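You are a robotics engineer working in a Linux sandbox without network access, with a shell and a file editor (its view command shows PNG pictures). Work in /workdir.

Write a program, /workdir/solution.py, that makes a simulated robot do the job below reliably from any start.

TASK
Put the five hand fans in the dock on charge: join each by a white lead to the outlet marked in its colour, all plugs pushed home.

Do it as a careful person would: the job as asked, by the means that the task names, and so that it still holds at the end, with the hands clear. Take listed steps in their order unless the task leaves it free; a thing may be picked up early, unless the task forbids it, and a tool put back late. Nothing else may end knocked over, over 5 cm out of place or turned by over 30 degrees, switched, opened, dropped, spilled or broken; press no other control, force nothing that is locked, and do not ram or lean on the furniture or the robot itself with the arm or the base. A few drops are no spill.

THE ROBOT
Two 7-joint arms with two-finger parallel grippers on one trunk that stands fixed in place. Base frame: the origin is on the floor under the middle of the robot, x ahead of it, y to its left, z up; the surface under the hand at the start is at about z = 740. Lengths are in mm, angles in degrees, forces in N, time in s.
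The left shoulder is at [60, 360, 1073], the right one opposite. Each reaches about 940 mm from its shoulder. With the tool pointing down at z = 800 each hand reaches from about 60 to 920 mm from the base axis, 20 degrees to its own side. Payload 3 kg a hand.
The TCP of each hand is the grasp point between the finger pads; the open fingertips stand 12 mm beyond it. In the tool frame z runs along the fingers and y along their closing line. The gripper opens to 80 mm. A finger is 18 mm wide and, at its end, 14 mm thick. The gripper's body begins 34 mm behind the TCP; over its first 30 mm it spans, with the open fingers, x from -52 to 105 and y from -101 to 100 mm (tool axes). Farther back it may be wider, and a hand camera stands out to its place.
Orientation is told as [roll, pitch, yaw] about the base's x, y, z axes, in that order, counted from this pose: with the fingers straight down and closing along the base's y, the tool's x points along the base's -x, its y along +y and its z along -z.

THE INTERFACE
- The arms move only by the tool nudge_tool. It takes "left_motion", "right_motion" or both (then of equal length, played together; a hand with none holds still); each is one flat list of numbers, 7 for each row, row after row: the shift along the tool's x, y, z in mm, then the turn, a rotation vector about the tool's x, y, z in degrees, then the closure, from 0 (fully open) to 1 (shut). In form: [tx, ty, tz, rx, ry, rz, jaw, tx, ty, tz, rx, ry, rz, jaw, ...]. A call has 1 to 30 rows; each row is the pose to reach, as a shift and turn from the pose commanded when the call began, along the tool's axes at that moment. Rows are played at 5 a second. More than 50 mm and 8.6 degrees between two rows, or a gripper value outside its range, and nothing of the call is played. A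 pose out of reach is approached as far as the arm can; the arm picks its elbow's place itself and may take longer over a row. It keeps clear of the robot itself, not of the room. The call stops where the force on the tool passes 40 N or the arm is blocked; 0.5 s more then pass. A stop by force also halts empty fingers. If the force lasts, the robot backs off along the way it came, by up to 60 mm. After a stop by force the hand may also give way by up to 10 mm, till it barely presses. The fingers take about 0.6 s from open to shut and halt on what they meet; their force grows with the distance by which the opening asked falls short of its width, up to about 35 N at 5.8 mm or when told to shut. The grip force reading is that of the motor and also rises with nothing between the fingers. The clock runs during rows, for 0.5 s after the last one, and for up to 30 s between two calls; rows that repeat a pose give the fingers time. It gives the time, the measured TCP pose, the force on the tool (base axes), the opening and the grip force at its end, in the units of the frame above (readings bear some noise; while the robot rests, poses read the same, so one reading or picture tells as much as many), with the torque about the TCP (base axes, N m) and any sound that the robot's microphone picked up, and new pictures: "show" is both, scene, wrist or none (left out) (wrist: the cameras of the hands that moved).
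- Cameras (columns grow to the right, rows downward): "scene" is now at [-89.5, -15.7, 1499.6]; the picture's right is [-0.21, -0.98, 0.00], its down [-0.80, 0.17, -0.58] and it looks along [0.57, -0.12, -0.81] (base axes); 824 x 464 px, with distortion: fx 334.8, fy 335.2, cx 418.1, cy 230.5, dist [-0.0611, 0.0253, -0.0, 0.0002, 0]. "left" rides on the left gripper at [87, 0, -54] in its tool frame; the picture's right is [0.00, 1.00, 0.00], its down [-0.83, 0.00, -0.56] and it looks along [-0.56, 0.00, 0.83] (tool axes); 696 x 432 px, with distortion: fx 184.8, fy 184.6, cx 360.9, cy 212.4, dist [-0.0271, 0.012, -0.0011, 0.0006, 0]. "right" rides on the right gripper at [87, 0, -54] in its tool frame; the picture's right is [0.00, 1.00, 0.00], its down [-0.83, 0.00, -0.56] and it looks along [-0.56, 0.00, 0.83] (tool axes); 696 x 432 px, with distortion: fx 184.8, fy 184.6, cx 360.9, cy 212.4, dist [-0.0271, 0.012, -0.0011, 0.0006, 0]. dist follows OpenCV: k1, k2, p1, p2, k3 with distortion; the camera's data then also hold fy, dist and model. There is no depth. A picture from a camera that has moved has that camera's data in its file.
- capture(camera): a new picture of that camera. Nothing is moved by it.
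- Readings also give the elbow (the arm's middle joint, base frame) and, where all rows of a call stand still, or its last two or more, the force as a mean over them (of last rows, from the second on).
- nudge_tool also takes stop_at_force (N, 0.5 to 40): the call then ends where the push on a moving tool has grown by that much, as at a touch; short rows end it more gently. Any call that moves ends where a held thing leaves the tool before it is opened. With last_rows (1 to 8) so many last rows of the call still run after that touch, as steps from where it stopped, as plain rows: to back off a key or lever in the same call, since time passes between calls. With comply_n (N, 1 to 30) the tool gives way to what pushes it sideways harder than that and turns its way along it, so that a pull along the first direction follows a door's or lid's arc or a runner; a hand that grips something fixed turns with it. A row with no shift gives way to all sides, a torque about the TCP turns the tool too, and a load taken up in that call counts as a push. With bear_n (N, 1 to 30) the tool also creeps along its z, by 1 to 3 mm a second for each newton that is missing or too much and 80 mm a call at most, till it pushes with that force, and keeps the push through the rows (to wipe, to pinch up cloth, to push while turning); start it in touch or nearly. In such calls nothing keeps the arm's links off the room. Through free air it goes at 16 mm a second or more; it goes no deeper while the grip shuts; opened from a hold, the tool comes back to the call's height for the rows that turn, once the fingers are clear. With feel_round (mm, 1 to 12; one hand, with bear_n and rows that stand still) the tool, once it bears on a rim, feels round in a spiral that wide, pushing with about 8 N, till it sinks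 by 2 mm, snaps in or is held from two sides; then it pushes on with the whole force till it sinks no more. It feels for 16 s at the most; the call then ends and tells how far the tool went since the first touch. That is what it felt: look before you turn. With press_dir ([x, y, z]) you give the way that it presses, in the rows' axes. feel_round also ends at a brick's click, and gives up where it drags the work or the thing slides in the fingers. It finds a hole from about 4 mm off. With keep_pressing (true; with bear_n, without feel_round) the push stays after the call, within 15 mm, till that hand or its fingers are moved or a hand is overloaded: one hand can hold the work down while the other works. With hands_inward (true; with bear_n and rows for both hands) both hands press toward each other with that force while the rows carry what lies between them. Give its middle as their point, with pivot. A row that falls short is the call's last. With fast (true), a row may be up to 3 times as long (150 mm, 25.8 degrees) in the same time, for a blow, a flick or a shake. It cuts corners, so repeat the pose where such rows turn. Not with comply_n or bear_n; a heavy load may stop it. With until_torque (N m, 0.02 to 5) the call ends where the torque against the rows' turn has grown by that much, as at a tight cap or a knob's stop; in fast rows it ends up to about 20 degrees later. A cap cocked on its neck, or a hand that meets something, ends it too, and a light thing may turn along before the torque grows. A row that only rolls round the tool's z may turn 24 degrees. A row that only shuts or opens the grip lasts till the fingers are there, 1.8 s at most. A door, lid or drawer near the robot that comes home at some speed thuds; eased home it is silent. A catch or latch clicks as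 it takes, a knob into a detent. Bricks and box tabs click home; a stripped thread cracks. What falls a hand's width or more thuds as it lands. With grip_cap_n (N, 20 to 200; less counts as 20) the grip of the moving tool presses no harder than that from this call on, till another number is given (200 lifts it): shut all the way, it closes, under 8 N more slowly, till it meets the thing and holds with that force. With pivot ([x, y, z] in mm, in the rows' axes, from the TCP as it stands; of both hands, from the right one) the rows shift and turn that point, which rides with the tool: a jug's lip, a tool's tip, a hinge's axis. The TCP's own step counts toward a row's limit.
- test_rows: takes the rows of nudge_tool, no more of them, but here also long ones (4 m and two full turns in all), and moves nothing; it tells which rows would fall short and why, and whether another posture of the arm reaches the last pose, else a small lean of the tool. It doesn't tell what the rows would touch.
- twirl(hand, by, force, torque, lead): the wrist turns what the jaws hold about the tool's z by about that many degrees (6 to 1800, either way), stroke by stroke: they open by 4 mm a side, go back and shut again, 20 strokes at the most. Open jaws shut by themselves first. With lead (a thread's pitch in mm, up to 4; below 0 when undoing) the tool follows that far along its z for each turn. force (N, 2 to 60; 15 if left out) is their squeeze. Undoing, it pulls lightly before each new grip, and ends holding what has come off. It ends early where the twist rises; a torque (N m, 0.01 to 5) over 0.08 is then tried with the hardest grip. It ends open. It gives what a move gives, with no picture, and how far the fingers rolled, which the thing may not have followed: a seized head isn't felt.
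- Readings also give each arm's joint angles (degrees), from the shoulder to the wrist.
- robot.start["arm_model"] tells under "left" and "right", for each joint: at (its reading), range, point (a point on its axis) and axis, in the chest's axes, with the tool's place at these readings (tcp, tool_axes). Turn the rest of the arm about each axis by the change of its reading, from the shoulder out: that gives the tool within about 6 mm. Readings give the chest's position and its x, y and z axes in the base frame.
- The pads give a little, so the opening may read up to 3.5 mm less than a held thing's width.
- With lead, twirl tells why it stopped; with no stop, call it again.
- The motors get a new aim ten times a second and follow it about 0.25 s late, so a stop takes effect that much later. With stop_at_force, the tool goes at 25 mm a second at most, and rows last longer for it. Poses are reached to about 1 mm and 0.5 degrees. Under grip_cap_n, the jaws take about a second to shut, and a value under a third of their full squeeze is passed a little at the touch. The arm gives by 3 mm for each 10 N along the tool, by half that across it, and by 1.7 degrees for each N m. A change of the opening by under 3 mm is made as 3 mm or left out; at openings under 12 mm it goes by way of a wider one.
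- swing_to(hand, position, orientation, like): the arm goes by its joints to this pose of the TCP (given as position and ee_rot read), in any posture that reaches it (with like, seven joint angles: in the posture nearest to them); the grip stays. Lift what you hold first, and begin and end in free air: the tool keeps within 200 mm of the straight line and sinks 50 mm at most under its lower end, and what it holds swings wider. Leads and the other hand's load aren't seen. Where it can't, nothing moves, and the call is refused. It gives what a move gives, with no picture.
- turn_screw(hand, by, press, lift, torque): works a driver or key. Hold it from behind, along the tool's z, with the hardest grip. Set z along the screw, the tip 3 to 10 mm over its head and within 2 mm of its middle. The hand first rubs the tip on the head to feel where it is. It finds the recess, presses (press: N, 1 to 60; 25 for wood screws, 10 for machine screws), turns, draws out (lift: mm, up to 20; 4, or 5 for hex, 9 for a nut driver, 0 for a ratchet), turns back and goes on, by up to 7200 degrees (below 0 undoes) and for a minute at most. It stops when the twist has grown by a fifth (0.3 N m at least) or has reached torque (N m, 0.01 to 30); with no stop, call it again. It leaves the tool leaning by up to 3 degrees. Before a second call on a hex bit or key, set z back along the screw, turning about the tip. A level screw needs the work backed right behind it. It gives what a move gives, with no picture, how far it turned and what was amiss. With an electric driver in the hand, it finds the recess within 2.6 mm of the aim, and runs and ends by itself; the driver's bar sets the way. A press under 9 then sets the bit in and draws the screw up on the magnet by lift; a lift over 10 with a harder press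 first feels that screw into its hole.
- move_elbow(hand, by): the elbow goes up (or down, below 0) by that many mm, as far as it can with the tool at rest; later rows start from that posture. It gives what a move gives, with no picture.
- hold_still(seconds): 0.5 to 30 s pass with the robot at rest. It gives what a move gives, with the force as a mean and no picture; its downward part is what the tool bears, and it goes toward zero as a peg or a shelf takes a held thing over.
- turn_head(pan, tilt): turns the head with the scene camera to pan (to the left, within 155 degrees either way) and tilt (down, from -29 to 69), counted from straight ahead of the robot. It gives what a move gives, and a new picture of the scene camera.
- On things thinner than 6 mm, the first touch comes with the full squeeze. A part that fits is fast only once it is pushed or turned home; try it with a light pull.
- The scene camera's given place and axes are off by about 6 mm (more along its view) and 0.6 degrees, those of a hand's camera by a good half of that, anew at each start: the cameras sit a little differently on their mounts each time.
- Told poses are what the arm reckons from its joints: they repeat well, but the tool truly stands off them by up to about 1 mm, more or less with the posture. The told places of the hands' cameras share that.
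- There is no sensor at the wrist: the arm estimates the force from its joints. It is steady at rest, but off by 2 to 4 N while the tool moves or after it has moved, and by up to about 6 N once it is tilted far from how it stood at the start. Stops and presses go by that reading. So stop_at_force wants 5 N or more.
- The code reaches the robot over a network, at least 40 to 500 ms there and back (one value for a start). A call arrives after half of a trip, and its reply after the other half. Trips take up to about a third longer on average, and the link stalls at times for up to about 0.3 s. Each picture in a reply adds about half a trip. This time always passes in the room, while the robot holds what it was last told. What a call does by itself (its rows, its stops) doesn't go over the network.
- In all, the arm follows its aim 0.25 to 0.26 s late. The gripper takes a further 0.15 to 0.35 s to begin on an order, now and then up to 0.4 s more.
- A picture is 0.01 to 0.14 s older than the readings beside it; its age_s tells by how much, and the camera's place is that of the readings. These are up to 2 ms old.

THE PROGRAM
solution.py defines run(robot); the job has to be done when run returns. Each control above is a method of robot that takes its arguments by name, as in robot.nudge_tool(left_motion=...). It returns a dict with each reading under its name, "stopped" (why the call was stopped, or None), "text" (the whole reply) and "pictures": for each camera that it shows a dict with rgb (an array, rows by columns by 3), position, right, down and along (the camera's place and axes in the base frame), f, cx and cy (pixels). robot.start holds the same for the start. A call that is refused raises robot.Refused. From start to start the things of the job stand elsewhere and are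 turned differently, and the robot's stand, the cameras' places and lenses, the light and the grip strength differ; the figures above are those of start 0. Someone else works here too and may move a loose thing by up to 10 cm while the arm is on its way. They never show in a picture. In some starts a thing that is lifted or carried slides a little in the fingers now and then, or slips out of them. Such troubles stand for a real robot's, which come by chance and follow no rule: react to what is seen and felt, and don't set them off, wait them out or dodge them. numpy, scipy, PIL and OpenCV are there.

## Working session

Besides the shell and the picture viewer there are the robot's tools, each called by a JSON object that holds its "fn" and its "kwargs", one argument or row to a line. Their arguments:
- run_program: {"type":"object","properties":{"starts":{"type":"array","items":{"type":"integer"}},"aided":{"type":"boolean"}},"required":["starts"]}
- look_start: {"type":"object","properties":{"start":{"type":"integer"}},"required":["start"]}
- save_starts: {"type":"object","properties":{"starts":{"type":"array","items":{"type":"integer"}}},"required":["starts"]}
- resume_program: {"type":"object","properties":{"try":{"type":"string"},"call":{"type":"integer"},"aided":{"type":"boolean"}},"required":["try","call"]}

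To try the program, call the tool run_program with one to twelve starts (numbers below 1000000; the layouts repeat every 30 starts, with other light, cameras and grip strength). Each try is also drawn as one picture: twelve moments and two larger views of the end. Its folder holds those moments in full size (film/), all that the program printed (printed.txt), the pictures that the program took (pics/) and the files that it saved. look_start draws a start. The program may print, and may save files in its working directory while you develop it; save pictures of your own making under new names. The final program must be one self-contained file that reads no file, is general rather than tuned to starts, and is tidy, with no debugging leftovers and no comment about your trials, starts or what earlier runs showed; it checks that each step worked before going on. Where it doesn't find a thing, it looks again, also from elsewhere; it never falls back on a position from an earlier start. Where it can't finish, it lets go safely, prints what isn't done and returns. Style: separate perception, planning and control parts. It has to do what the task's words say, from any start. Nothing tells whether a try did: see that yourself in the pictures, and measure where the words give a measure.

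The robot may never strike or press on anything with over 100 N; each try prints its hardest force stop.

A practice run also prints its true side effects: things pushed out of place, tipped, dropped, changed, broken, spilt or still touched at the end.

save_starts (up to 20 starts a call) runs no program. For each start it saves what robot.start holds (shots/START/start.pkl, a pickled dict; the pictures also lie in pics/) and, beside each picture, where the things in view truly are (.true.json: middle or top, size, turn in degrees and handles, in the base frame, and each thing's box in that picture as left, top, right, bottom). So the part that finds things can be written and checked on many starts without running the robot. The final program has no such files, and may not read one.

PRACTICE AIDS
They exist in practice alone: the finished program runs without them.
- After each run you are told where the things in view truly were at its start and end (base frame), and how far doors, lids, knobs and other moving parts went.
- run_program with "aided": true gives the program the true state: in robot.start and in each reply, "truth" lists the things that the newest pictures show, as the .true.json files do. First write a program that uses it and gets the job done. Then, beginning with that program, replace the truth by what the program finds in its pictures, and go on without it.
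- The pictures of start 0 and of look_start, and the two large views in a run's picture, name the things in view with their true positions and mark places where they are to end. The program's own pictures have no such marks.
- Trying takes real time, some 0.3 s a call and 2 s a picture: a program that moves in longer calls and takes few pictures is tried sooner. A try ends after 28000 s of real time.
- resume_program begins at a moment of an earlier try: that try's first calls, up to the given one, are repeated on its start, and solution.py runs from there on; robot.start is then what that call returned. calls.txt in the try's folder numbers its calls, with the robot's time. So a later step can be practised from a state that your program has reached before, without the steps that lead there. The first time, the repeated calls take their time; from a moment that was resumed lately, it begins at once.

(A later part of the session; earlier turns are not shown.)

```bash
cd /workdir; cat src/h_job.py
```

```text
# ============================================================================
# The job
# ============================================================================

TABLE_GUESS = 740.0
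PARKING = vec(450, 430, 1040)
# (yaw, tilt, the camera's place in the dock's frame) for the left hand; mirrored for the right.
CALIBRATION_VIEWS = [(0, -34, (0, 0, 190)), (0, 10, (-10, 60, 170)), (0, 45, (-110, 0, 125)),
                     (-55, 0, (-50, 85, 160)), (-110, -15, (10, 70, 175))]


SURVEY_PLACES = [(-30, -130), (-120, -20), (-30, 90), (-120, 200), (-30, 310)]
# The camera's place and the tool's tilt.
DOCK_VIEWS = [(-90, -100, 140, 10), (10, -60, 230, -15), (-60, 0, 190, 0), (10, 60, 230, -15), (-90, 100, 140, 10)]
SURVEY_REACH = 130.0        # how far past the robot's middle a hand's camera goes
ROUNDS = 2
STEPS_PER_PLUG = 14
RUN_IN = 22.0               # a plug is drawn forward by this much as it is laid down, which straightens its cord
PUSH_FORCE = 28.0
SEARCH_PATTERN = [(0, 0), (1.4, 0), (-1.4, 0), (0, 1.4), (0, -1.4), (2.8, 0), (-2.8, 0)]
LEAN_PATTERN = [(0, 0), (-2, 0), (2, 0), (0, 1.5), (0, -1.5), (-4, 0), (4, 0)]


class Job:
    def __init__(self, robot):
        self.robot = robot
        self.arms = {hand: Arm(robot, hand) for hand in SIDE}
        self.working = None             # the arm that is over the table
        self.edge = None                # the table's near edge, in the dock's frame
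        self.leads = []                 # the unfinished leads as last seen
        self.lead = None                # the one of them that is being worked on
        self.seated = set()             # (shape, fan) of each plug that is home
        self.begin_plug()
        self.taken_at = None            # the station at which the plug in the fingers was picked up

    def begin_plug(self):
        self.setbacks = self.scrapes_in_a_row = self.safety_moves = 0
        self.tried_places = []          # (point, radius) where a plug has been laid down
        self.tried_grasps = []          # where the cord has been reached for

    # ---- arms

    def park(self, arm):
        spot = Station(PARKING * (1, arm.side, 1))
        arm.move(arm.station.at_height(max(arm.station.p[2], 900)), spot)
        arm.reset_posture()

    def take_over(self, hand):
        arm = self.arms[hand]
        if self.working not in (None, arm):
            self.park(self.working)
        debug("joints", hand, vec(*arm.reply[hand + "_joint angles"]).round())  #DBG
        if arm.contorted:
            self.park(arm)
        self.working = arm
        return arm

    def route(self, arm, goal):
        """Stations that lead up, over everything, and to the place above goal."""
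        height = (arm.dock.table if arm.dock else TABLE_GUESS) + TRAVEL_HEIGHT
        rise = [arm.station.at_height(height)] if arm.station.p[2] < height - 15 else []
        return rise + [goal.at_height(max(goal.p[2], height))]

    def look_from(self, arm, station):
        arm.move(*self.route(arm, station), station)
        return arm.look()

    # ---- the dock

    def find_dock(self):
        best = (None, 0.0)
        for pan, tilt in ((0, 54), (-18, 50), (18, 50), (0, 40)):
            view = View(self.robot.turn_head(pan=pan, tilt=tilt)["pictures"]["scene"])
            best = max(best, locate_dock(view, TABLE_GUESS), key=lambda found: found[1])
            if best[1] > 2.7:
                break
        return best[0]

    def measure_dock(self, arm, rough):
        for attempt in range(3):
            frame, views = rough.nudged(vec(-15 * attempt, 20 * attempt * arm.side, 0, 0, 0, 0)), []
            for yaw, tilt, place in CALIBRATION_VIEWS:
                place = frame.apply(vec(*place) * (1, arm.side, 1))
                views.append(self.look_from(arm, camera_station(place, heading(frame.R[:, 0]) + yaw * arm.side, tilt)))
                if len(views) == 1:
                    rough, _ = locate_labels(views[0], rough)
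                    frame = frame if attempt else rough
            result = calibrate(views, rough)
            if result:
                arm.mount, arm.dock = result
                debug("dock", arm.hand, arm.mount, arm.dock.frame.p, arm.dock.yaw, arm.dock.outlet_of_fan)  #DBG
                return
        raise Setback("the dock could not be measured")

    def hole(self, arm, shape, fan):
        return arm.dock.sockets[fan] if shape is SMALL else arm.dock.outlets[arm.dock.outlet_of_fan[fan]]

    # ---- the table

    def survey_views(self, arm, places):
        arm.opening = 0.0
        farthest = -SURVEY_REACH - arm.side * arm.dock.frame.p[1]
        places = [arm.dock.frame.apply((x, max(y, farthest) * arm.side, 200)) for x, y in places]
        if np.linalg.norm(places[-1] - arm.station.p) < np.linalg.norm(places[0] - arm.station.p):
            places.reverse()
        return [self.look_from(arm, camera_station(place, arm.dock.yaw)) for place in places]

    def dock_views(self, arm, place):
        """Pictures of the dock, from above and from the front, round this place in its row."""
        arm.opening = 0.0
        middle = arm.side * max(arm.side * arm.dock.frame.local(place)[1], -60 - arm.side * arm.dock.frame.p[1])
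        return [self.look_from(arm, camera_station(arm.dock.frame.apply((x, middle + y, z)), arm.dock.yaw, tilt))
                for x, y, z, tilt in DOCK_VIEWS]

    def survey(self, arm):
        """Look over this arm's part of the table, from other places after a setback, and regroup the leads."""
        places = np.array(SURVEY_PLACES) + [(0, 0), (-25, 40), (25, -40)][self.setbacks % 3]
        outermost = max([arm.side * arm.dock.frame.local(p.pose.p)[1] for p in self.lead.plugs], default=0)
        if outermost > 340 or self.setbacks > 1:
            places = np.vstack([places, (-100, 440)])
        boxes = obstacles(arm.dock, [self.hole(arm, *key) for key in self.seated])
        survey = Survey(self.survey_views(arm, places), arm.dock, boxes)
        debug_survey(arm, survey)  #DBG
        self.leads = pair_plugs(survey, self.leads)
        same = [lead for lead in self.leads if lead.socket is self.lead.socket]
        if not same:
            self.leads.append(self.lead)
            raise Setback("no lead is in sight")
        self.lead = min(same, key=lambda lead: unlike(lead, self.lead) + 0.01 * sum(
            np.linalg.norm(lead.plugs[0].pose.p - old.pose.p) for old in self.lead.plugs if lead.plugs))
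        debug_leads(self)  #DBG
        return survey

    # ---- handling plugs on the table

    def approach(self, arm, plug, station, opening):
        """Look from above a station and come down close over it. Returns the plug as seen there, and the station
        moved with it."""
        arm.opening = opening
        arm.go(*self.route(arm, station), station.shifted(45 * UP), step=32)
        view = arm.look()
        seen = plug_at(view, plug)
        debug_plug("close", view, seen)  #DBG
        if not seen:
            raise Setback(f"the {plug.shape.name} plug is no longer where it was")
        return seen, arm.close_in(station.following(plug.pose, seen.pose), (16,))

    def lower(self, arm, station, beyond=0.0):
        """Go down to a station, or a little beyond, till something is felt. Returns the height above the station."""
        for height, step in ((4.0, 4.0), (-beyond, 1.5)):
            if arm.station.p[2] > station.p[2] + height and arm.move(station.shifted(height * UP), step=step,
                                                                     rest=int(height <= 0), stop_at_force=6.0):
                break
        debug("down", arm.pose.p[2] - station.p[2], arm.force)  #DBG
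        return arm.pose.p[2] - station.p[2]

    def take(self, arm, plug, station):
        """From just above the leaning grasp, touch the table and shut. Returns the plug in tool axes."""
        gap = self.lower(arm, station, 2.5)
        gap = gap if gap < 1.5 else self.lower(arm, station, 2.5)
        if gap > 2.5:
            raise Setback("the hand met something above the table")
        width = arm.grip(0.0)
        debug("grip", width)  #DBG
        if abs(width - plug.shape.body[1] + 0.7) > 0.9:
            raise Setback(f"the fingers didn't shut cleanly on the {plug.shape.name} plug")
        self.taken_at = arm.station
        held = arm.pose.inverse() @ lying(plug.shape, plug.pose.p, arm.station.yaw + 180,
                                          arm.pose.p[2] - fingertip_depth(GRASP_TILT) - max(gap - 0.7, 0))
        return Plug(plug.shape, Pose(held.p * (1, 0, 1), TOOL_DOWN @ turn(0, GRASP_TILT, 0) @ turn(0, 0, 180)))

    def let_go(self, arm):
        """Open a little and draw the fingers back along themselves."""
        self.taken_at = None
        arm.grip(min(arm.width + 9, FULL_OPENING))
        arm.move(arm.station.shifted(-32 * arm.aim.R[:, 2] + 6 * UP), step=12, rest=0)

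    def can_insert(self, arm, way, grasp, hole):
        """Whether the arm can go this way to a leaning grasp, and on from there to the hole."""
        over = Station(hole + (-10, 0, 25), arm.dock.yaw, 90 + GRASP_TILT)
        return arm.can_follow(*way, grasp, grasp.shifted(100 * UP), over.shifted(70 * UP), over)

    def plan_carry(self, arm, survey, lead, plug, hole, limit, avoid):
        """The best grasp under this cost and a resting place, both in reach: (grasp, place, lift), or None."""
        grasps = [g for g in upright_grasps(arm.hand, plug, Relief(survey, self.leads, plug)) if g.cost < limit]
        if not grasps:
            return None
        relief = Relief(survey, self.leads, plug, with_own_cord=False)
        places = resting_places(arm.hand, plug, lead, relief, (self.edge + 26, 60), hole, self.tried_places + avoid)
        flipped = [g for g in grasps if faces_tip(g.station, plug) != faces_tip(grasps[0].station, plug)]
        places = [place for cost, place in places[:8] if cost < places[0][0] + 40 + 20 * self.setbacks]
        for grasp, place in itertools.product(grasps[:1] + flipped[:1], places):
            start, end = grasp.station, grasp.station.following(plug.pose, place)
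            leaning = leaning_station(arm.hand, Plug(plug.shape, place), relief.table)
            if faces_tip(start, plug) and abs(end.yaw - leaning.yaw) > 90:
                continue
            if arm.can_follow(*self.route(arm, start), start, end, leaning.shifted(40 * UP), leaning):
                hull = np.vstack([hand_points(grasp.opening), box_corners((-33, -9, 0), (33, 9, 14))])
                behind = end.shifted(-RUN_IN * place.R[:, 0])
                way = np.vstack([a.toward(b, share).pose.apply(hull) for a, b in ((start, behind), (behind, end))
                                 for share in np.linspace(0, 1, 16)])
                return grasp, place, relief.blockage(way)[1] + 22
        return None

    def carry(self, arm, plug, grasp, place, lift):
        """Take a plug from above and set it down, still in the fingers. Returns whether it met nothing but table."""
        debug("carry", plug.shape.name, grasp.cost, grasp.station.p, grasp.station.angles, place.p, heading(-place.R[:, 0]))  #DBG
        seen, start = self.approach(arm, plug, grasp.station, grasp.opening)
        if self.lower(arm, start) > 4.0:
            raise Setback("the fingers met something above the table")
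        if arm.grip(0.0) < 5:
            raise Setback(f"the fingers missed the {plug.shape.name} plug")
        debug("grip", arm.width)  #DBG
        self.taken_at = arm.station
        end = arm.station.following(seen.pose, place)
        end = end.at_height(max(end.p[2] + place.p[2] - seen.pose.p[2], arm.dock.table + fingertip_depth(end.tilt)))
        plug.pose = place
        self.tried_places.append((place.p, 30.0))
        self.scrapes_in_a_row = 0
        arm.go(arm.station.shifted(lift * UP), end.shifted(lift * UP - RUN_IN * plug.axis), end.shifted(lift * UP),
               end.shifted(10 * UP), step=22, rest=0)
        if arm.width < 5:
            raise Setback(f"the {plug.shape.name} plug slipped out of the fingers")
        gap = self.lower(arm, end)
        self.taken_at = None
        return gap < 2.2

    def regrasp(self, arm, plug, relief):
        """Change from the upright to the leaning grasp, with the loosened fingers keeping the plug in line.

        The hand follows a plug that its cord pushes out of them."""
        station = leaning_station(arm.hand, plug, relief.table)
        arm.grip(plug.shape.body[1] + 4)
        arm.go(*leaning_over(arm.station, station, relief.table), stop_at_force=14.0)
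        for _ in range(4):
            view = arm.look()
            plug = plug_near(view, plug, arm.dock)
            debug_plug("caged", view, plug)  #DBG
            if not plug or plug.roll > 25:
                break
            along, aside, _ = (leaning_station(arm.hand, plug, relief.table).p - station.p) @ turn(0, 0, station.yaw)
            askew = abs(wrap(heading(-plug.axis) - station.yaw))
            if abs(along) < 6 and abs(aside) < (arm.opening - plug.shape.body[1]) / 2 + 1 and askew < 22:
                station = station.shifted(along * direction(station.yaw))
                if abs(along) > 2:
                    arm.go(station.shifted(2.5 * UP), step=3)
                return self.take(arm, plug, station)
            grasp = leaning_grasp(arm.hand, plug, relief)
            if not grasp or abs(grasp.station.yaw - station.yaw) > 45:
                break
            station = grasp.station
            arm.grip(max(grasp.opening, arm.opening))
            arm.go(station.shifted(2.5 * UP), step=5, stop_at_force=14.0)
        self.let_go(arm)
        return None

    def scrape(self, arm, plug, relief):
        """Move a plug sideways with a fingertip, if there is a stroke that helps and is in reach."""
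        for start, shift in scrapes(arm.hand, plug, relief)[:60:6]:
            if arm.can_follow(*self.route(arm, start), start, start.shifted(shift)):
                self.scrapes_in_a_row += 1
                debug("scrape", plug.shape.name, start.p, start.angles, shift)  #DBG
                if self.lower(arm, self.approach(arm, plug, start, 0.0)[1]) > 5.0:
                    raise Setback("the fingers met something above the plug")
                arm.move(arm.station.shifted(shift), step=3, stop_at_force=12.0)
                arm.move(arm.station.shifted(30 * UP - 0.2 * shift), step=12, rest=0)
                plug.pose = plug.pose.shifted(shift)
                return True
        return False

    def cord_of(self, arm, survey, shape):
        """The plug in question, and its cord in space from there on, with the evidence for each point.

        The cord is followed from the other end if the plug isn't in sight."""
        plug, tether, dock = self.lead.plug(shape), self.lead.socket, arm.dock
        if not (self.lead.plugs or tether is not None):
            raise Setback("the lead isn't in sight")
        views = survey.pictures
        if not plug or dock.frame.local(plug.tail)[0] > -45:
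            views = views + self.dock_views(arm, self.lead.plugs[0].tail if self.lead.plugs else tether)
        if plug:
            return plug, *follow_cord(views, dock, self.edge, plug.tail, -plug.axis, 150)
        start, way = (tether + 33 * UP, UP) if tether is not None else (self.lead.plugs[0].tail, -self.lead.plugs[0].axis)
        cord, evidence = (part[::-1] for part in follow_cord(views, dock, self.edge, start, way, CORD_LENGTH))
        outward = heading(cord[0] - cord[8])
        plug = Plug(shape, lying(shape, cord[0] + 20 * direction(outward), outward, dock.table))
        return plug, cord[:38], evidence[:38]

    def plan_haul(self, arm, survey, shape, hole):
        """A grasp on the cord near this plug, a resting place and the way there, all in reach; or None."""
        plug, cord, evidence = self.cord_of(arm, survey, shape)
        debug("cord", arm.dock.frame.local(cord[::6]).round().tolist(), evidence.mean())  #DBG
        relief = Relief(survey, self.leads, plug, with_own_cord=False)
        avoid = self.tried_places + [(other.pose.p, 55.0) for other in {plug, *survey.plugs}]
        grasps = cord_grasps(arm.hand, cord, evidence, Relief(survey, self.leads), self.edge)
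        grasps = [g for g in grasps if all(np.linalg.norm(g.station.p - p) > 12 for p in self.tried_grasps)]
        for grasp in grasps[:40:8]:
            k = int(grasp.slack / CORD_STEP)
            for _, place in resting_places(arm.hand, plug, self.lead, relief, (self.edge + 45, -65), hole, avoid,
                                           CORD_LENGTH - 60 - grasp.slack)[:12]:
                way = hauling_way(arm.hand, grasp, plug, cord[k] - cord[k - 2], place, relief, self.lead.socket)
                if way and arm.can_follow(*self.route(arm, grasp.station), grasp.station, *way):
                    return grasp, place, way
        return None

    def haul(self, arm, survey, shape, hole):
        """Lift a plug that can't be seen or got at by its cord, and lay it down in the open."""
        plan = self.plan_haul(arm, survey, shape, hole)
        if not plan:
            return False
        grasp, place, way = plan
        debug("haul", grasp.slack, grasp.cost, grasp.station.p, grasp.station.yaw, place.p, heading(-place.R[:, 0]))  #DBG
        self.tried_grasps.append(grasp.station.p)
        arm.opening = grasp.opening
        arm.go(*self.route(arm, grasp.station), grasp.station.shifted(45 * UP), step=32)
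        self.lower(arm, arm.close_in(grasp.station, (16,)), 2.0)
        width = arm.grip(0.0)
        debug("grip", width)  #DBG
        if not 1.0 < width < 7.5:
            raise Setback("the fingers missed the cord")
        self.tried_places.append((place.p, 30.0))
        self.scrapes_in_a_row = 0
        arm.move(*way, step=5, stop_at_force=8.0)
        debug_after(self, arm)  #DBG
        self.let_go(arm)
        return True

    def pick(self, arm, survey, plug, hole):
        """Get the plug into the leaning grasp and return it in tool axes; or, where that can't be done yet, move it
        or a plug that is in its way, and return None."""
        relief = Relief(survey, self.leads, plug)
        grasp = leaning_grasp(arm.hand, plug, relief)
        if grasp and self.can_insert(arm, self.route(arm, grasp.station), grasp.station, hole):
            return self.take(arm, *self.approach(arm, plug, grasp.station, grasp.opening))
        may_scrape = self.scrapes_in_a_row < 3 and not plug.on_edge
        plan = self.plan_carry(arm, survey, self.lead, plug, hole, CLEAN, [])
        if not plan and (may_scrape and self.scrape(arm, plug, relief) or self.clear_away(arm, survey, plug, hole)
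                         or self.haul(arm, survey, plug.shape, hole)):
            return None
        plan = plan or self.plan_carry(arm, survey, self.lead, plug, hole, np.inf, [])
        if not plan:
            raise Setback(f"the {plug.shape.name} plug can't be got at")
        relief = Relief(survey, self.leads, plug, with_own_cord=False)
        flat = self.carry(arm, plug, *plan) and -2.0 < arm.width - plug.shape.body[1] < 1.2
        station = leaning_station(arm.hand, plug, relief.table)
        if flat and faces_tip(arm.station, plug) and self.can_insert(arm, [], station, hole):
            return self.regrasp(arm, plug, relief)
        if arm.width < plug.shape.body[2] + 0.5:
            raise Setback(f"the {plug.shape.name} plug stood on its edge")
        self.let_go(arm)
        return None

    def make_safe(self, arm, survey, hole):
        """Carry the large plug away from the dock if it lies so near that its cord would drag it into a corner."""
        large = self.lead.large
        if not large or arm.dock.frame.local(large.pose.p)[0] < SAFE_X + 15 or self.safety_moves == 2:
            return False
        avoid = [(plug.pose.p, 60.0) for plug in self.lead.plugs if plug is not large]
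        plan = self.plan_carry(arm, survey, self.lead, large, hole, CLEAN, avoid)
        if plan:
            self.safety_moves += 1
            self.carry(arm, large, *plan)
            self.let_go(arm)
        return bool(plan)

    def clear_away(self, arm, survey, plug, hole):
        """Carry off the nearest plug that crowds this one, if any can be taken."""
        others = [(np.linalg.norm(other.pose.p - plug.pose.p), lead, other) for lead in self.leads
                  for other in lead.plugs if other is not plug]
        for gap, lead, other in sorted(others, key=lambda entry: entry[0]):
            plan = gap < 65 and self.plan_carry(arm, survey, lead, other, hole, CLEAN, [(plug.pose.p, 85.0)] * 2)
            if plan:
                self.carry(arm, other, *plan)
                self.let_go(arm)
                return True
        return False

    # ---- plugging in

    def check_hold(self, arm, view, held):
        if arm.width < 5:
            raise Setback(f"the {held.shape.name} plug slipped out of the fingers")
        seen = plug_in_fingers(view, Plug(held.shape, arm.pose @ held.pose))
        debug_plug("held", view, seen)  #DBG
        pose = arm.pose.inverse() @ seen.pose
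        debug("held change", held.pose.local(pose.p), rotvec_of(held.pose.R.T @ pose.R), arm.width)  #DBG
        return Plug(held.shape, pose) if seen.score > 0.3 else held

    def check_hole(self, arm, view, shape, hole):
        """The hole, moved sideways to where the picture that shows the held plug has it."""
        frame = Pose(hole, arm.dock.frame.R)
        aside = find_middle(view, frame, (-22, 6), 20.0)
        debug("hole", aside)  #DBG
        return frame.apply((0, aside, 0)) if abs(aside) < 2.6 else hole

    def push(self, arm, target, mouth):
        """Push straight down from target, firmly. Returns how deep the tip then is."""
        arm.move(target.at_height(mouth.p[2] - 20), step=1.3, stop_at_force=max(PUSH_FORCE - max(arm.force[2], 0), 6))
        debug("push", arm.pose.p - mouth.p, arm.force, arm.sounds, arm.width)  #DBG
        return mouth.p[2] - arm.pose.p[2]

    def sweep(self, arm, mouth, side):
        """Brush a cord off the hole with the held plug's tip, coming from this side."""
        start, end = mouth.shifted(13 * side + 1.5 * UP), mouth.shifted(-6 * side + 1.5 * UP)
        arm.go(start.shifted(9 * UP), step=4)
        debug("sweep", side)  #DBG
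        if self.lower(arm, start) < 1.2:
            arm.move(end, step=2, stop_at_force=6.0)

    def plug_in(self, arm, held, hole):
        shape, dock = held.shape, arm.dock
        over = insertion_station(hole, held, dock, 80)
        arm.go(arm.station.shifted(25 * UP + 6 * unit(hole - arm.station.p)), step=10, rest=0)
        arm.go(arm.station.shifted(75 * UP + 20 * unit(hole - arm.station.p)), over, step=28, rest=2)
        view = arm.look()
        held, hole = self.check_hold(arm, view, held), self.check_hole(arm, view, shape, hole)
        mouth = insertion_station(hole, held, dock, 0, 90 + GRASP_TILT - (2.5 if shape is SMALL else 0))
        forward, left = dock.frame.R[:, 0], dock.frame.R[:, 1]
        misses, sides = list(SEARCH_PATTERN), [left, -left, -forward]
        arm.close_in(mouth, (22, 9))
        while misses:
            target = arm.close_in(mouth.shifted(dock.frame.R @ (*misses[0], 0)), (4, 2.5))
            arm.sounds.clear()
            debug("aim", misses[0], arm.pose.p - mouth.p)  #DBG
            depth = self.push(arm, target, mouth)
            for lean in LEAN_PATTERN:
                if depth > 2.5 and "snap" not in arm.sounds:
                    arm.move(mouth.shifted(dock.frame.R @ (*lean, 0)).at_height(arm.station.p[2]), step=1.0,
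                             stop_at_force=12.0)
                    depth = self.push(arm, arm.station, mouth)
            if "snap" in arm.sounds:
                if depth < shape.tip[0] - 1.5:
                    self.push(arm, arm.station, mouth)
                self.let_go(arm)
                debug_after(self, arm)  #DBG
                return
            arm.go(arm.station.at_height(max(arm.station.p[2], mouth.p[2]) + 4), step=3, rest=0)
            if depth < -2 and sides:
                self.sweep(arm, mouth, sides.pop(0))
            else:
                misses.pop(0)
        debug_after(self, arm)  #DBG
        raise Setback(f"the {shape.name} plug didn't go into its hole")

    # ---- one fan

    def recover(self, arm):
        """Lay back what the fingers hold, and get clear."""
        if self.taken_at and arm.width > 5:
            arm.move(*self.route(arm, self.taken_at), self.taken_at.shifted(14 * UP), step=25)
            self.lower(arm, self.taken_at, 1.0)
        self.let_go(arm)

    def advance(self, arm, fan, shape, stuck):
        """Look at the table and do the next thing that brings this fan's plug nearer to its hole."""
        survey, hole = self.survey(arm), self.hole(arm, shape, fan)
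        plug = self.lead.plug(shape)
        if stuck and self.haul(arm, survey, shape, hole) or shape is SMALL and self.make_safe(arm, survey, hole):
            return
        if not plug:
            raise Setback(f"the {shape.name} plug isn't in sight")
        held = self.pick(arm, survey, plug, hole)
        if held:
            self.plug_in(arm, held, hole)
            self.seated.add((shape, fan))

    def hand_for(self, fan, shape, other):
        """The hand on the side of the plug or its fan, or else the other one."""
        plug, dock = self.lead.plug(shape), self.working.dock
        offset = dock.frame.local(plug.pose.p)[1] if plug else 0.0
        side = offset if abs(offset) > 190 else ROW[fan] or (-plug.axis[1] if plug and shape is SMALL else self.working.side)
        other = other and (not plug or abs(plug.pose.p[1]) < 260)
        return "left" if (side > 0) != other else "right"

    def seat(self, fan, shape):
        self.begin_plug()
        in_a_row = 0
        for _ in range(STEPS_PER_PLUG):
            arm = self.take_over(self.hand_for(fan, shape, self.setbacks % 5 > 2))
            try:
                self.advance(arm, fan, shape, in_a_row >= (2 if self.lead.plug(shape) else 1))
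                in_a_row = 0
            except Setback as setback:
                print(f"Trying again: {setback}.")
                self.recover(arm)
                self.setbacks, in_a_row = self.setbacks + 1, in_a_row + 1
            if (shape, fan) in self.seated:
                return True
            if in_a_row == 6:
                break
        return False

    def connect(self, fan):
        dock = self.working.dock
        if (SMALL, fan) in self.seated:
            self.lead = min((lead for lead in self.leads if lead.socket is not None),
                            key=lambda lead: np.linalg.norm(lead.socket - dock.sockets[fan]))
        else:
            free = [lead for lead in self.leads if lead.socket is None]
            if not free:
                return
            self.lead = lead_for(fan, [k for k in range(len(ROW)) if (SMALL, k) not in self.seated], free, dock)
            if not self.seat(fan, SMALL):
                return
            self.lead.small, self.lead.cord, self.lead.socket = None, None, dock.sockets[fan]
        if self.seat(fan, LARGE):
            self.leads.remove(self.lead)

    def run(self):
        for arm in self.arms.values():
            self.park(arm)
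        rough, views = self.find_dock(), []
        for hand in SIDE:
            arm = self.take_over(hand)
            self.measure_dock(arm, rough)
            views += self.survey_views(arm, SURVEY_PLACES[1:])
        survey = Survey(views, arm.dock)
        debug_survey(arm, survey)  #DBG
        self.edge = survey.front_edge()
        self.leads = pair_plugs(survey, [])
        for _ in range(ROUNDS):
            fans = [fan for fan in range(len(ROW)) if (LARGE, fan) not in self.seated]
            while fans:
                fan = next_fan(fans, arm.dock)
                debug("FAN", fan, self.edge)  #DBG
                self.connect(fan)
                fans.remove(fan)
        debug_final(self)  #DBG
        self.park(self.working)
        _print("seated", len(self.seated), "setbacks", _D["n"])  #DBG


def run(robot):
    try:  #DBG
        Job(robot).run()  #DBG
    finally:  #DBG
        debug_end(robot)  #DBG
    return  #DBG
    Job(robot).run()
```

```bash
cd /workdir; cat src/e_table.py src/e_trail.py
```

```text
# ============================================================================
# Perception: the leads on the table
# ============================================================================

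STEPS = np.array([(3, 0), (3, 1), (2, 1), (2, 2), (1, 2), (1, 3)])
STEPS = np.vstack([STEPS @ np.linalg.matrix_power([[0, 1], [-1, 0]], k) for k in range(4)])
STEP_ANGLES = np.degrees(np.arctan2(STEPS[:, 1], STEPS[:, 0]))


def oriented(profile, angle, radius):
    """A filter kernel from a profile(along, across), in cells."""
    x, y = np.mgrid[-radius:radius + 1, -radius:radius + 1]
    c, s, _ = direction(angle)
    return profile(c * x + s * y, c * y - s * x).astype(np.float32)


def cord_profile(along, across):
    kernel = (1 - (across / 1.3) ** 2) * np.exp(-0.5 * (across / 1.3) ** 2 - 0.5 * (along / 2.0) ** 2)
    return np.where(kernel > 0, kernel / kernel[kernel > 0].sum(), -kernel / kernel[kernel < 0].sum())


def plug_profile(along, across):
    body = (abs(along) < 6.5) & (abs(across) < 2.3)
    flanks = (abs(along) < 9) & (abs(across) > 5.5) & (abs(across) < 7.5)
    beyond = (abs(along) > 11.5) & (abs(along) < 14) & (abs(across) > 1.5) & (abs(across) < 5)
    return body / body.sum() - 0.35 * flanks / flanks.sum() - 0.35 * beyond / beyond.sum()


class Survey:
    """What some pictures from above show on the table: white cells, the run of cords, and the plugs."""
    CELL = 2.0
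    WELL_SEEN = 450.0       # the cost (distance times slant) up to which a view is trusted to show every plug
    XS, YS = np.arange(-280.0, 300.0, CELL), np.arange(-640.0, 640.0, CELL)

    def __init__(self, views, dock, boxes=DOCK_BOXES):
        self.dock, self.boxes, self.pictures = dock, boxes, views
        self.views = [view.without([dock.frame.apply(box_corners(*box)) for box in boxes]) for view in views]
        grid = plane_grid(dock.frame, self.XS, self.YS, CORD_RADIUS + 1 - HUB_HEIGHT)
        self.cost = np.full(grid.shape[:2], np.inf)
        self.white = np.zeros(grid.shape[:2], np.float32)
        self.colour = np.zeros(grid.shape, np.float32)
        self.ridge = np.zeros((len(STEPS) // 2,) + grid.shape[:2], np.float32)
        seeds = []
        for view in self.views:
            seeds += self._add(view, grid)
        self.known = np.isfinite(self.cost)
        self.plugs = self._identify(seeds)

    def _add(self, view, grid):
        ray = view.camera.p - grid
        slant = np.linalg.norm(ray, axis=2) / ray[..., 2]
        valid = view.sees(grid) & (slant < 2.2)
        level = np.where(valid, view.sample(grid, view.whiteness), 9).astype(np.float32)
        ground = cv2.morphologyEx(level, cv2.MORPH_OPEN, np.ones((21, 21), np.uint8))
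        white = np.clip((level - ground - 0.25) / 0.5, 0, 1) * valid
        inside = cv2.distanceTransform(valid.astype(np.uint8), cv2.DIST_L2, 3)
        cost = np.where(valid, slant ** 2 * ray[..., 2] + 60 * np.maximum(5 - inside, 0), np.inf)
        better = cost < self.cost
        self.cost[better], self.white[better] = cost[better], white[better]
        self.colour[better] = view.sample(grid)[better]
        for k, ridge in enumerate(self.ridge):
            ridge[better] = cv2.filter2D(white, -1, oriented(cord_profile, STEP_ANGLES[k], 5))[better]
        angles = np.arange(0, 180, 15)
        match = np.array([cv2.filter2D(white, -1, oriented(plug_profile, a, 15)) for a in angles])
        top = match.max(0)
        cells = np.argwhere((top > 0.62) & (top == ndimage.maximum_filter(top, 9)))
        return [(cost[i, j], i, j, angles[np.argmax(match[:, i, j])]) for i, j in cells]

    def _identify(self, seeds):
        found, tried = [], []
        for cost, i, j, angle in sorted(seeds):
            place = self.place((i, j))
            settled = any(p.score > 0.6 and np.linalg.norm(p.spine(7)[1:-1] - place, axis=1).min() < 11 for p in found)
            poor = cost > min(1.6 * self.cost[i, j], self.WELL_SEEN + 150)
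            if settled or poor or any(np.linalg.norm(place - t) < 3 for t in tried):
                continue
            tried.append(place)
            plug = identify_plug(self.views, place, self.dock.yaw + angle, self.dock.table)
            if plug and plug.score > 0.38:
                found.append(plug)
        plugs = []
        for plug in sorted(found, key=lambda p: -p.score):
            if all(np.linalg.norm(plug.spine(7)[2:-2, None] - p.spine(7)[1:-1], axis=2).min() > 7 for p in plugs):
                plugs.append(plug)
        return plugs

    def place(self, cells):
        cells = np.asarray(cells)
        return self.dock.frame.apply(np.stack([self.XS[cells[..., 0]], self.YS[cells[..., 1]],
                                               np.full(cells.shape[:-1], CORD_RADIUS - HUB_HEIGHT)], -1))

    def cell(self, points):
        local = self.dock.frame.local(points)
        return tuple(np.clip(np.rint((local[..., k] - axis[0]) / self.CELL), 0, len(axis) - 1).astype(int)
                     for k, axis in enumerate((self.XS, self.YS)))

    def shows_well(self, point):
        return self.cost[self.cell(point)] < self.WELL_SEEN

    def front_edge(self):
        """The table's near edge, as x in the dock's frame: the first marked change of colour toward the robot."""
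        shades = np.log(self.colour + 20)
        bare = self.known & (self.white < 0.1)
        rows = [i for i, x in enumerate(self.XS) if x < -90 and bare[i].sum() > 60]
        profile = np.array([np.median(shades[i][bare[i]], axis=0) for i in rows])
        change = np.linalg.norm(profile[4:] - profile[:-4], axis=1)
        marked = (change > 0.35 * change.max()) & (change == ndimage.maximum_filter(change, 9))
        return self.XS[rows[2 + np.flatnonzero(marked)[-1]]]

    @cached_property
    def _network(self):
        """A graph of (cell, heading) in which steps along a cord are cheap and bends and gaps are dear."""
        passable = cv2.dilate((self.white > 0.4).astype(np.uint8), np.ones((5, 5), np.uint8))
        passable[:4] = passable[-4:] = passable[:, :4] = passable[:, -4:] = 0
        cells = np.argwhere(passable)
        number = np.full(passable.shape, -1)
        number[tuple(cells.T)] = np.arange(len(cells))
        sources, targets, costs, n = [], [], [], len(STEPS)
        for k, step in enumerate(STEPS):
            start = np.flatnonzero(number[tuple((cells + step).T)] >= 0)
            trail = [tuple((cells[start] + np.rint(step * share).astype(int)).T) for share in (0.5, 1.0)]
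            lack = np.mean([1 - np.clip(self.ridge[k % (n // 2)][t] / 0.6, 0, 1) for t in trail], axis=0)
            gap = np.mean([1 - self.white[t] for t in trail], axis=0)
            cost = np.linalg.norm(step) * self.CELL * (0.1 + lack ** 2 + 4 * gap ** 2)
            for bend in range(-2, 3):
                sources.append(start * n + (k + bend) % n)
                targets.append(number[trail[1]] * n + k)
                costs.append(cost + 0.8 * bend ** 2 + 0.5 * (abs(bend) > 1))
        graph = sparse.csr_matrix((np.concatenate(costs), (np.concatenate(sources), np.concatenate(targets))),
                                  shape=(len(cells) * n,) * 2)
        return cells, graph

    def _nodes(self, plug, sign):
        cells, _ = self._network
        near = np.flatnonzero(np.linalg.norm((self.place(cells) - plug.tail)[:, :2], axis=1) < 3.5)
        ways = np.flatnonzero(abs(wrap(STEP_ANGLES + self.dock.yaw - heading(sign * plug.axis))) < 25)
        return (near[:, None] * len(STEPS) + ways).ravel()

    def trace(self, plug, others):
        """For each other plug, (doubt, points) of the best run of cord from this plug to it."""
        cells, graph = self._network
        sources = self._nodes(plug, -1)
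        runs = [(np.inf, None)] * len(others)
        if len(sources):
            cost, before, _ = dijkstra(graph, indices=sources, min_only=True, return_predecessors=True, limit=400)
            for k, other in enumerate(others):
                ends = self._nodes(other, 1)
                if len(ends) and np.isfinite(cost[ends].min()):
                    path = [ends[np.argmin(cost[ends])]]
                    while before[path[-1]] >= 0:
                        path.append(before[path[-1]])
                    points = self.place(cells[np.array(path[::-1]) // len(STEPS)])
                    length = np.linalg.norm(np.diff(points, axis=0), axis=1).sum()
                    runs[k] = (cost[path[0]] - 0.1 * length + 0.5 * abs(length - CORD_LENGTH), points)
        return runs


def plug_at(view, plug):
    """A plug as one close picture shows it where it was seen before, or None if it isn't there."""
    seen = best_of(refit([view], Plug(plug.shape, plug.pose.shifted(shift * plug.axis)), (4, 3, 2, 1.5))
                   for shift in (0, -3, 3))
    if seen.score > 0.5 and apart(seen, plug) < 6:
        return seen
    return plug if rate_filling([view], Plug(plug.shape, plug.pose, 1.0)).score > 0.55 else None


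def plug_near(view, plug, dock):
    """A plug that may have slid and swung a little since it was laid down flat, or None."""
    found = [refit([view], Plug(plug.shape, plug.pose.shifted(shift * plug.axis)), (4, 3, 2, 1.5))
             for shift in (0, -4, 4, -8, 8)]
    if best_of(found).score < 0.7:
        found += [other for other in Survey([view], dock).plugs if other.shape is plug.shape and apart(other, plug) < 35]
    return best_of(found) if best_of(found).score > 0.35 else None


@dataclass(eq=False)
class Lead:
    """A lead's plugs, as far as they lie on the table, and the run of its cord where it could be followed."""
    small: Plug = None
    large: Plug = None
    cord: np.ndarray = None
    doubt: float = 0.0
    socket: np.ndarray = None       # where its small plug is home, once it is

    def plug(self, shape):
        return self.small if shape is SMALL else self.large

    @property
    def plugs(self):
        return [plug for plug in (self.small, self.large) if plug]

    @property
    def middle(self):
        if self.cord is not None:
            return self.cord.mean(0)
        return np.mean([plug.tail - 60 * plug.axis for plug in self.plugs], axis=0)


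def apart(a, b, limit=np.inf):
    """How unlike two plugs lie."""
    if not (a and b):
        return limit
    return min(np.linalg.norm(a.pose.p - b.pose.p) + 0.2 * abs(wrap(heading(a.axis) - heading(b.axis))), limit)


def unlike(a, b):
    return apart(a.small, b.small, 100) + apart(a.large, b.large, 100)


def pair_plugs(survey, earlier):
    """Group the plugs into leads: by the run of the cords, by lying side by side, and by the earlier grouping.

    Plugs that were seen earlier and lie where this survey shows little are kept."""
    plugs = survey.plugs + [old for lead in earlier for old in lead.plugs if not survey.shows_well(old.pose.p)
                            and all(np.linalg.norm(old.pose.p - p.pose.p) > 16 for p in survey.plugs)]
    smalls, larges = ([p for p in plugs if p.shape is shape] for shape in (SMALL, LARGE))
    starts = [Lead(small) for small in smalls] + [Lead(socket=old.socket) for old in earlier if old.socket is not None]
    runs = [survey.trace(small, larges) for small in smalls]
    cost = np.full((len(starts) + len(larges),) * 2, 60.0)
    cost[len(starts):, len(larges):] = 0
    for (i, start), (j, large) in itertools.product(enumerate(starts), enumerate(larges)):
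        if start.small:
            beside = start.small.pose.local(large.pose.p)
            hints = [0.3 * unlike(Lead(start.small, large), old) for old in earlier]
            hints.append(5 + 2 * np.hypot(beside[0], abs(beside[1]) - 38)
                         + 60 * np.linalg.norm(start.small.axis - large.axis))
            cost[i, j] = 0.7 * min(runs[i][j][0], 130) + min(60, *hints) + 40 * (1.5 - start.small.score - large.score)
        else:
            cost[i, j] = 30 + 100 * max(0.75 - large.score, 0) + 200 * (
                np.linalg.norm(large.tail - start.socket) > CORD_LENGTH + 40)
            for old in earlier:
                mine = old.socket is start.socket
                cost[i, j] += 0.2 * apart(large, old.large, 200) if mine else 60 * (apart(large, old.large) < 10)
    leads = []
    for i, j in zip(*linear_sum_assignment(cost)):
        lead = starts[i] if i < len(starts) else Lead()
        lead.large, lead.doubt = larges[j] if j < len(larges) else None, cost[i, j]
        if lead.small and lead.large and runs[i][j][0] < 100:
            lead.cord = runs[i][j][1]
        if lead.socket is not None or sum(plug.score for plug in lead.plugs) > 0.58:
            leads.append(lead)
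    return leads


# ============================================================================
# Perception: a cord in space
# ============================================================================

CORD_STEP = 5.0
BENDS = np.array([(0, 0, 0)] + [size * direction(a) for size, count in ((0.14, 6), (0.34, 9))
                                for a in np.arange(count) * 360 / count])[:, :2]


def inside_boxes(points, boxes, margin=0.0):
    low, high = np.array(boxes, float).transpose(1, 0, 2)
    return ((points[..., None, :] > low - margin) & (points[..., None, :] < high + margin)).all(-1).any(-1)


def cord_evidence(views, points, ways):
    """How clearly the pictures show a white cord through these points along these ways, from 0 to 1."""
    total, weights = np.zeros(len(points)), np.full(len(points), 0.25)
    for view in views:
        pixels = view.project(points)
        along = view.project(points + ways) - pixels
        distance = np.linalg.norm(points - view.camera.p, axis=1)
        across = along[:, ::-1] * (1, -1) / (np.linalg.norm(along, axis=1)[:, None] + 1e-9)
        across *= (1.6 + CORD_RADIUS * view.focal[0] / np.maximum(view.camera.local(points)[:, 2], 40))[:, None]
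        grid = (pixels + across * vec(0, -1, 1, -0.45, 0.45)[:, None, None]).astype(np.float32)
        middle, left, right, *flanks = cv2.remap(view.whiteness, grid, None, cv2.INTER_LINEAR)
        lighter = np.clip((middle - np.maximum(left, right)) / 0.3, 0, 1)
        borders = [np.clip(np.maximum(abs(flank - beside), middle - beside) / 0.2, 0, 1)
                   for flank, beside in zip(flanks, (left, right))]
        pale = np.clip((middle - view.white_level + 1.05) / 0.35, 0, 1)
        weight = cv2.remap(view.clear, grid[:1], None, cv2.INTER_NEAREST)[0] * np.minimum(220 / distance, 1) ** 3
        total += weight * pale * (0.2 + 0.35 * lighter + 0.45 * borders[0] * borders[1])
        weights += weight
    return total / weights


def follow_cord(views, dock, edge, start, way, length, goal=None):
    """The run of the cord that leaves this point this way, by a beam search through all the pictures.

    With a goal, it has to end there. Returns its points and the evidence for each."""
    points, ways, merit, trail = start[None], way[None], np.zeros(1), []
    for left in np.arange(length - CORD_STEP, -1, -CORD_STEP):
        side = np.cross(ways, np.where(abs(ways[:, 2:]) < 0.8, UP, UP[::-1]))
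        side /= np.linalg.norm(side, axis=1)[:, None]
        ways = (ways[:, None] + BENDS @ np.stack([side, np.cross(ways, side)], 1)).reshape(-1, 3)
        ways /= np.linalg.norm(ways, axis=1)[:, None]
        parents, bends = np.divmod(np.arange(len(ways)), len(BENDS))
        points = points[parents] + CORD_STEP * ways
        local, evidence = dock.frame.local(points), cord_evidence(views, points, ways)
        solid = inside_boxes(local, DOCK_BOXES[:2], -2) | (local[:, 2] < 0.5 - HUB_HEIGHT) & (local[:, 0] > edge)
        merit = merit[parents] + evidence - 1.5 * (BENDS[bends] ** 2).sum(1) - solid
        if goal is not None:
            merit -= 0.1 * np.maximum(np.linalg.norm(points - goal, axis=1) - 0.97 * left - 12, 0)
        order = np.argsort(-merit)[:3000]
        cells = np.rint(np.hstack([points[order] / 1.5, ways[order] / 0.3])).astype(np.int64) @ 1009 ** np.arange(6)
        keep = order[np.sort(np.unique(cells, return_index=True)[1])[:450]]
        points, ways, merit = points[keep], ways[keep], merit[keep]
        trail.append((parents[keep], points, evidence[keep]))
    index, run = 0, []
    for parents, points, evidence in reversed(trail):
        run.append((*points[index], evidence[index]))
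        index = parents[index]
    run = np.array(run[::-1])
    return run[:, :3], run[:, 3]
```

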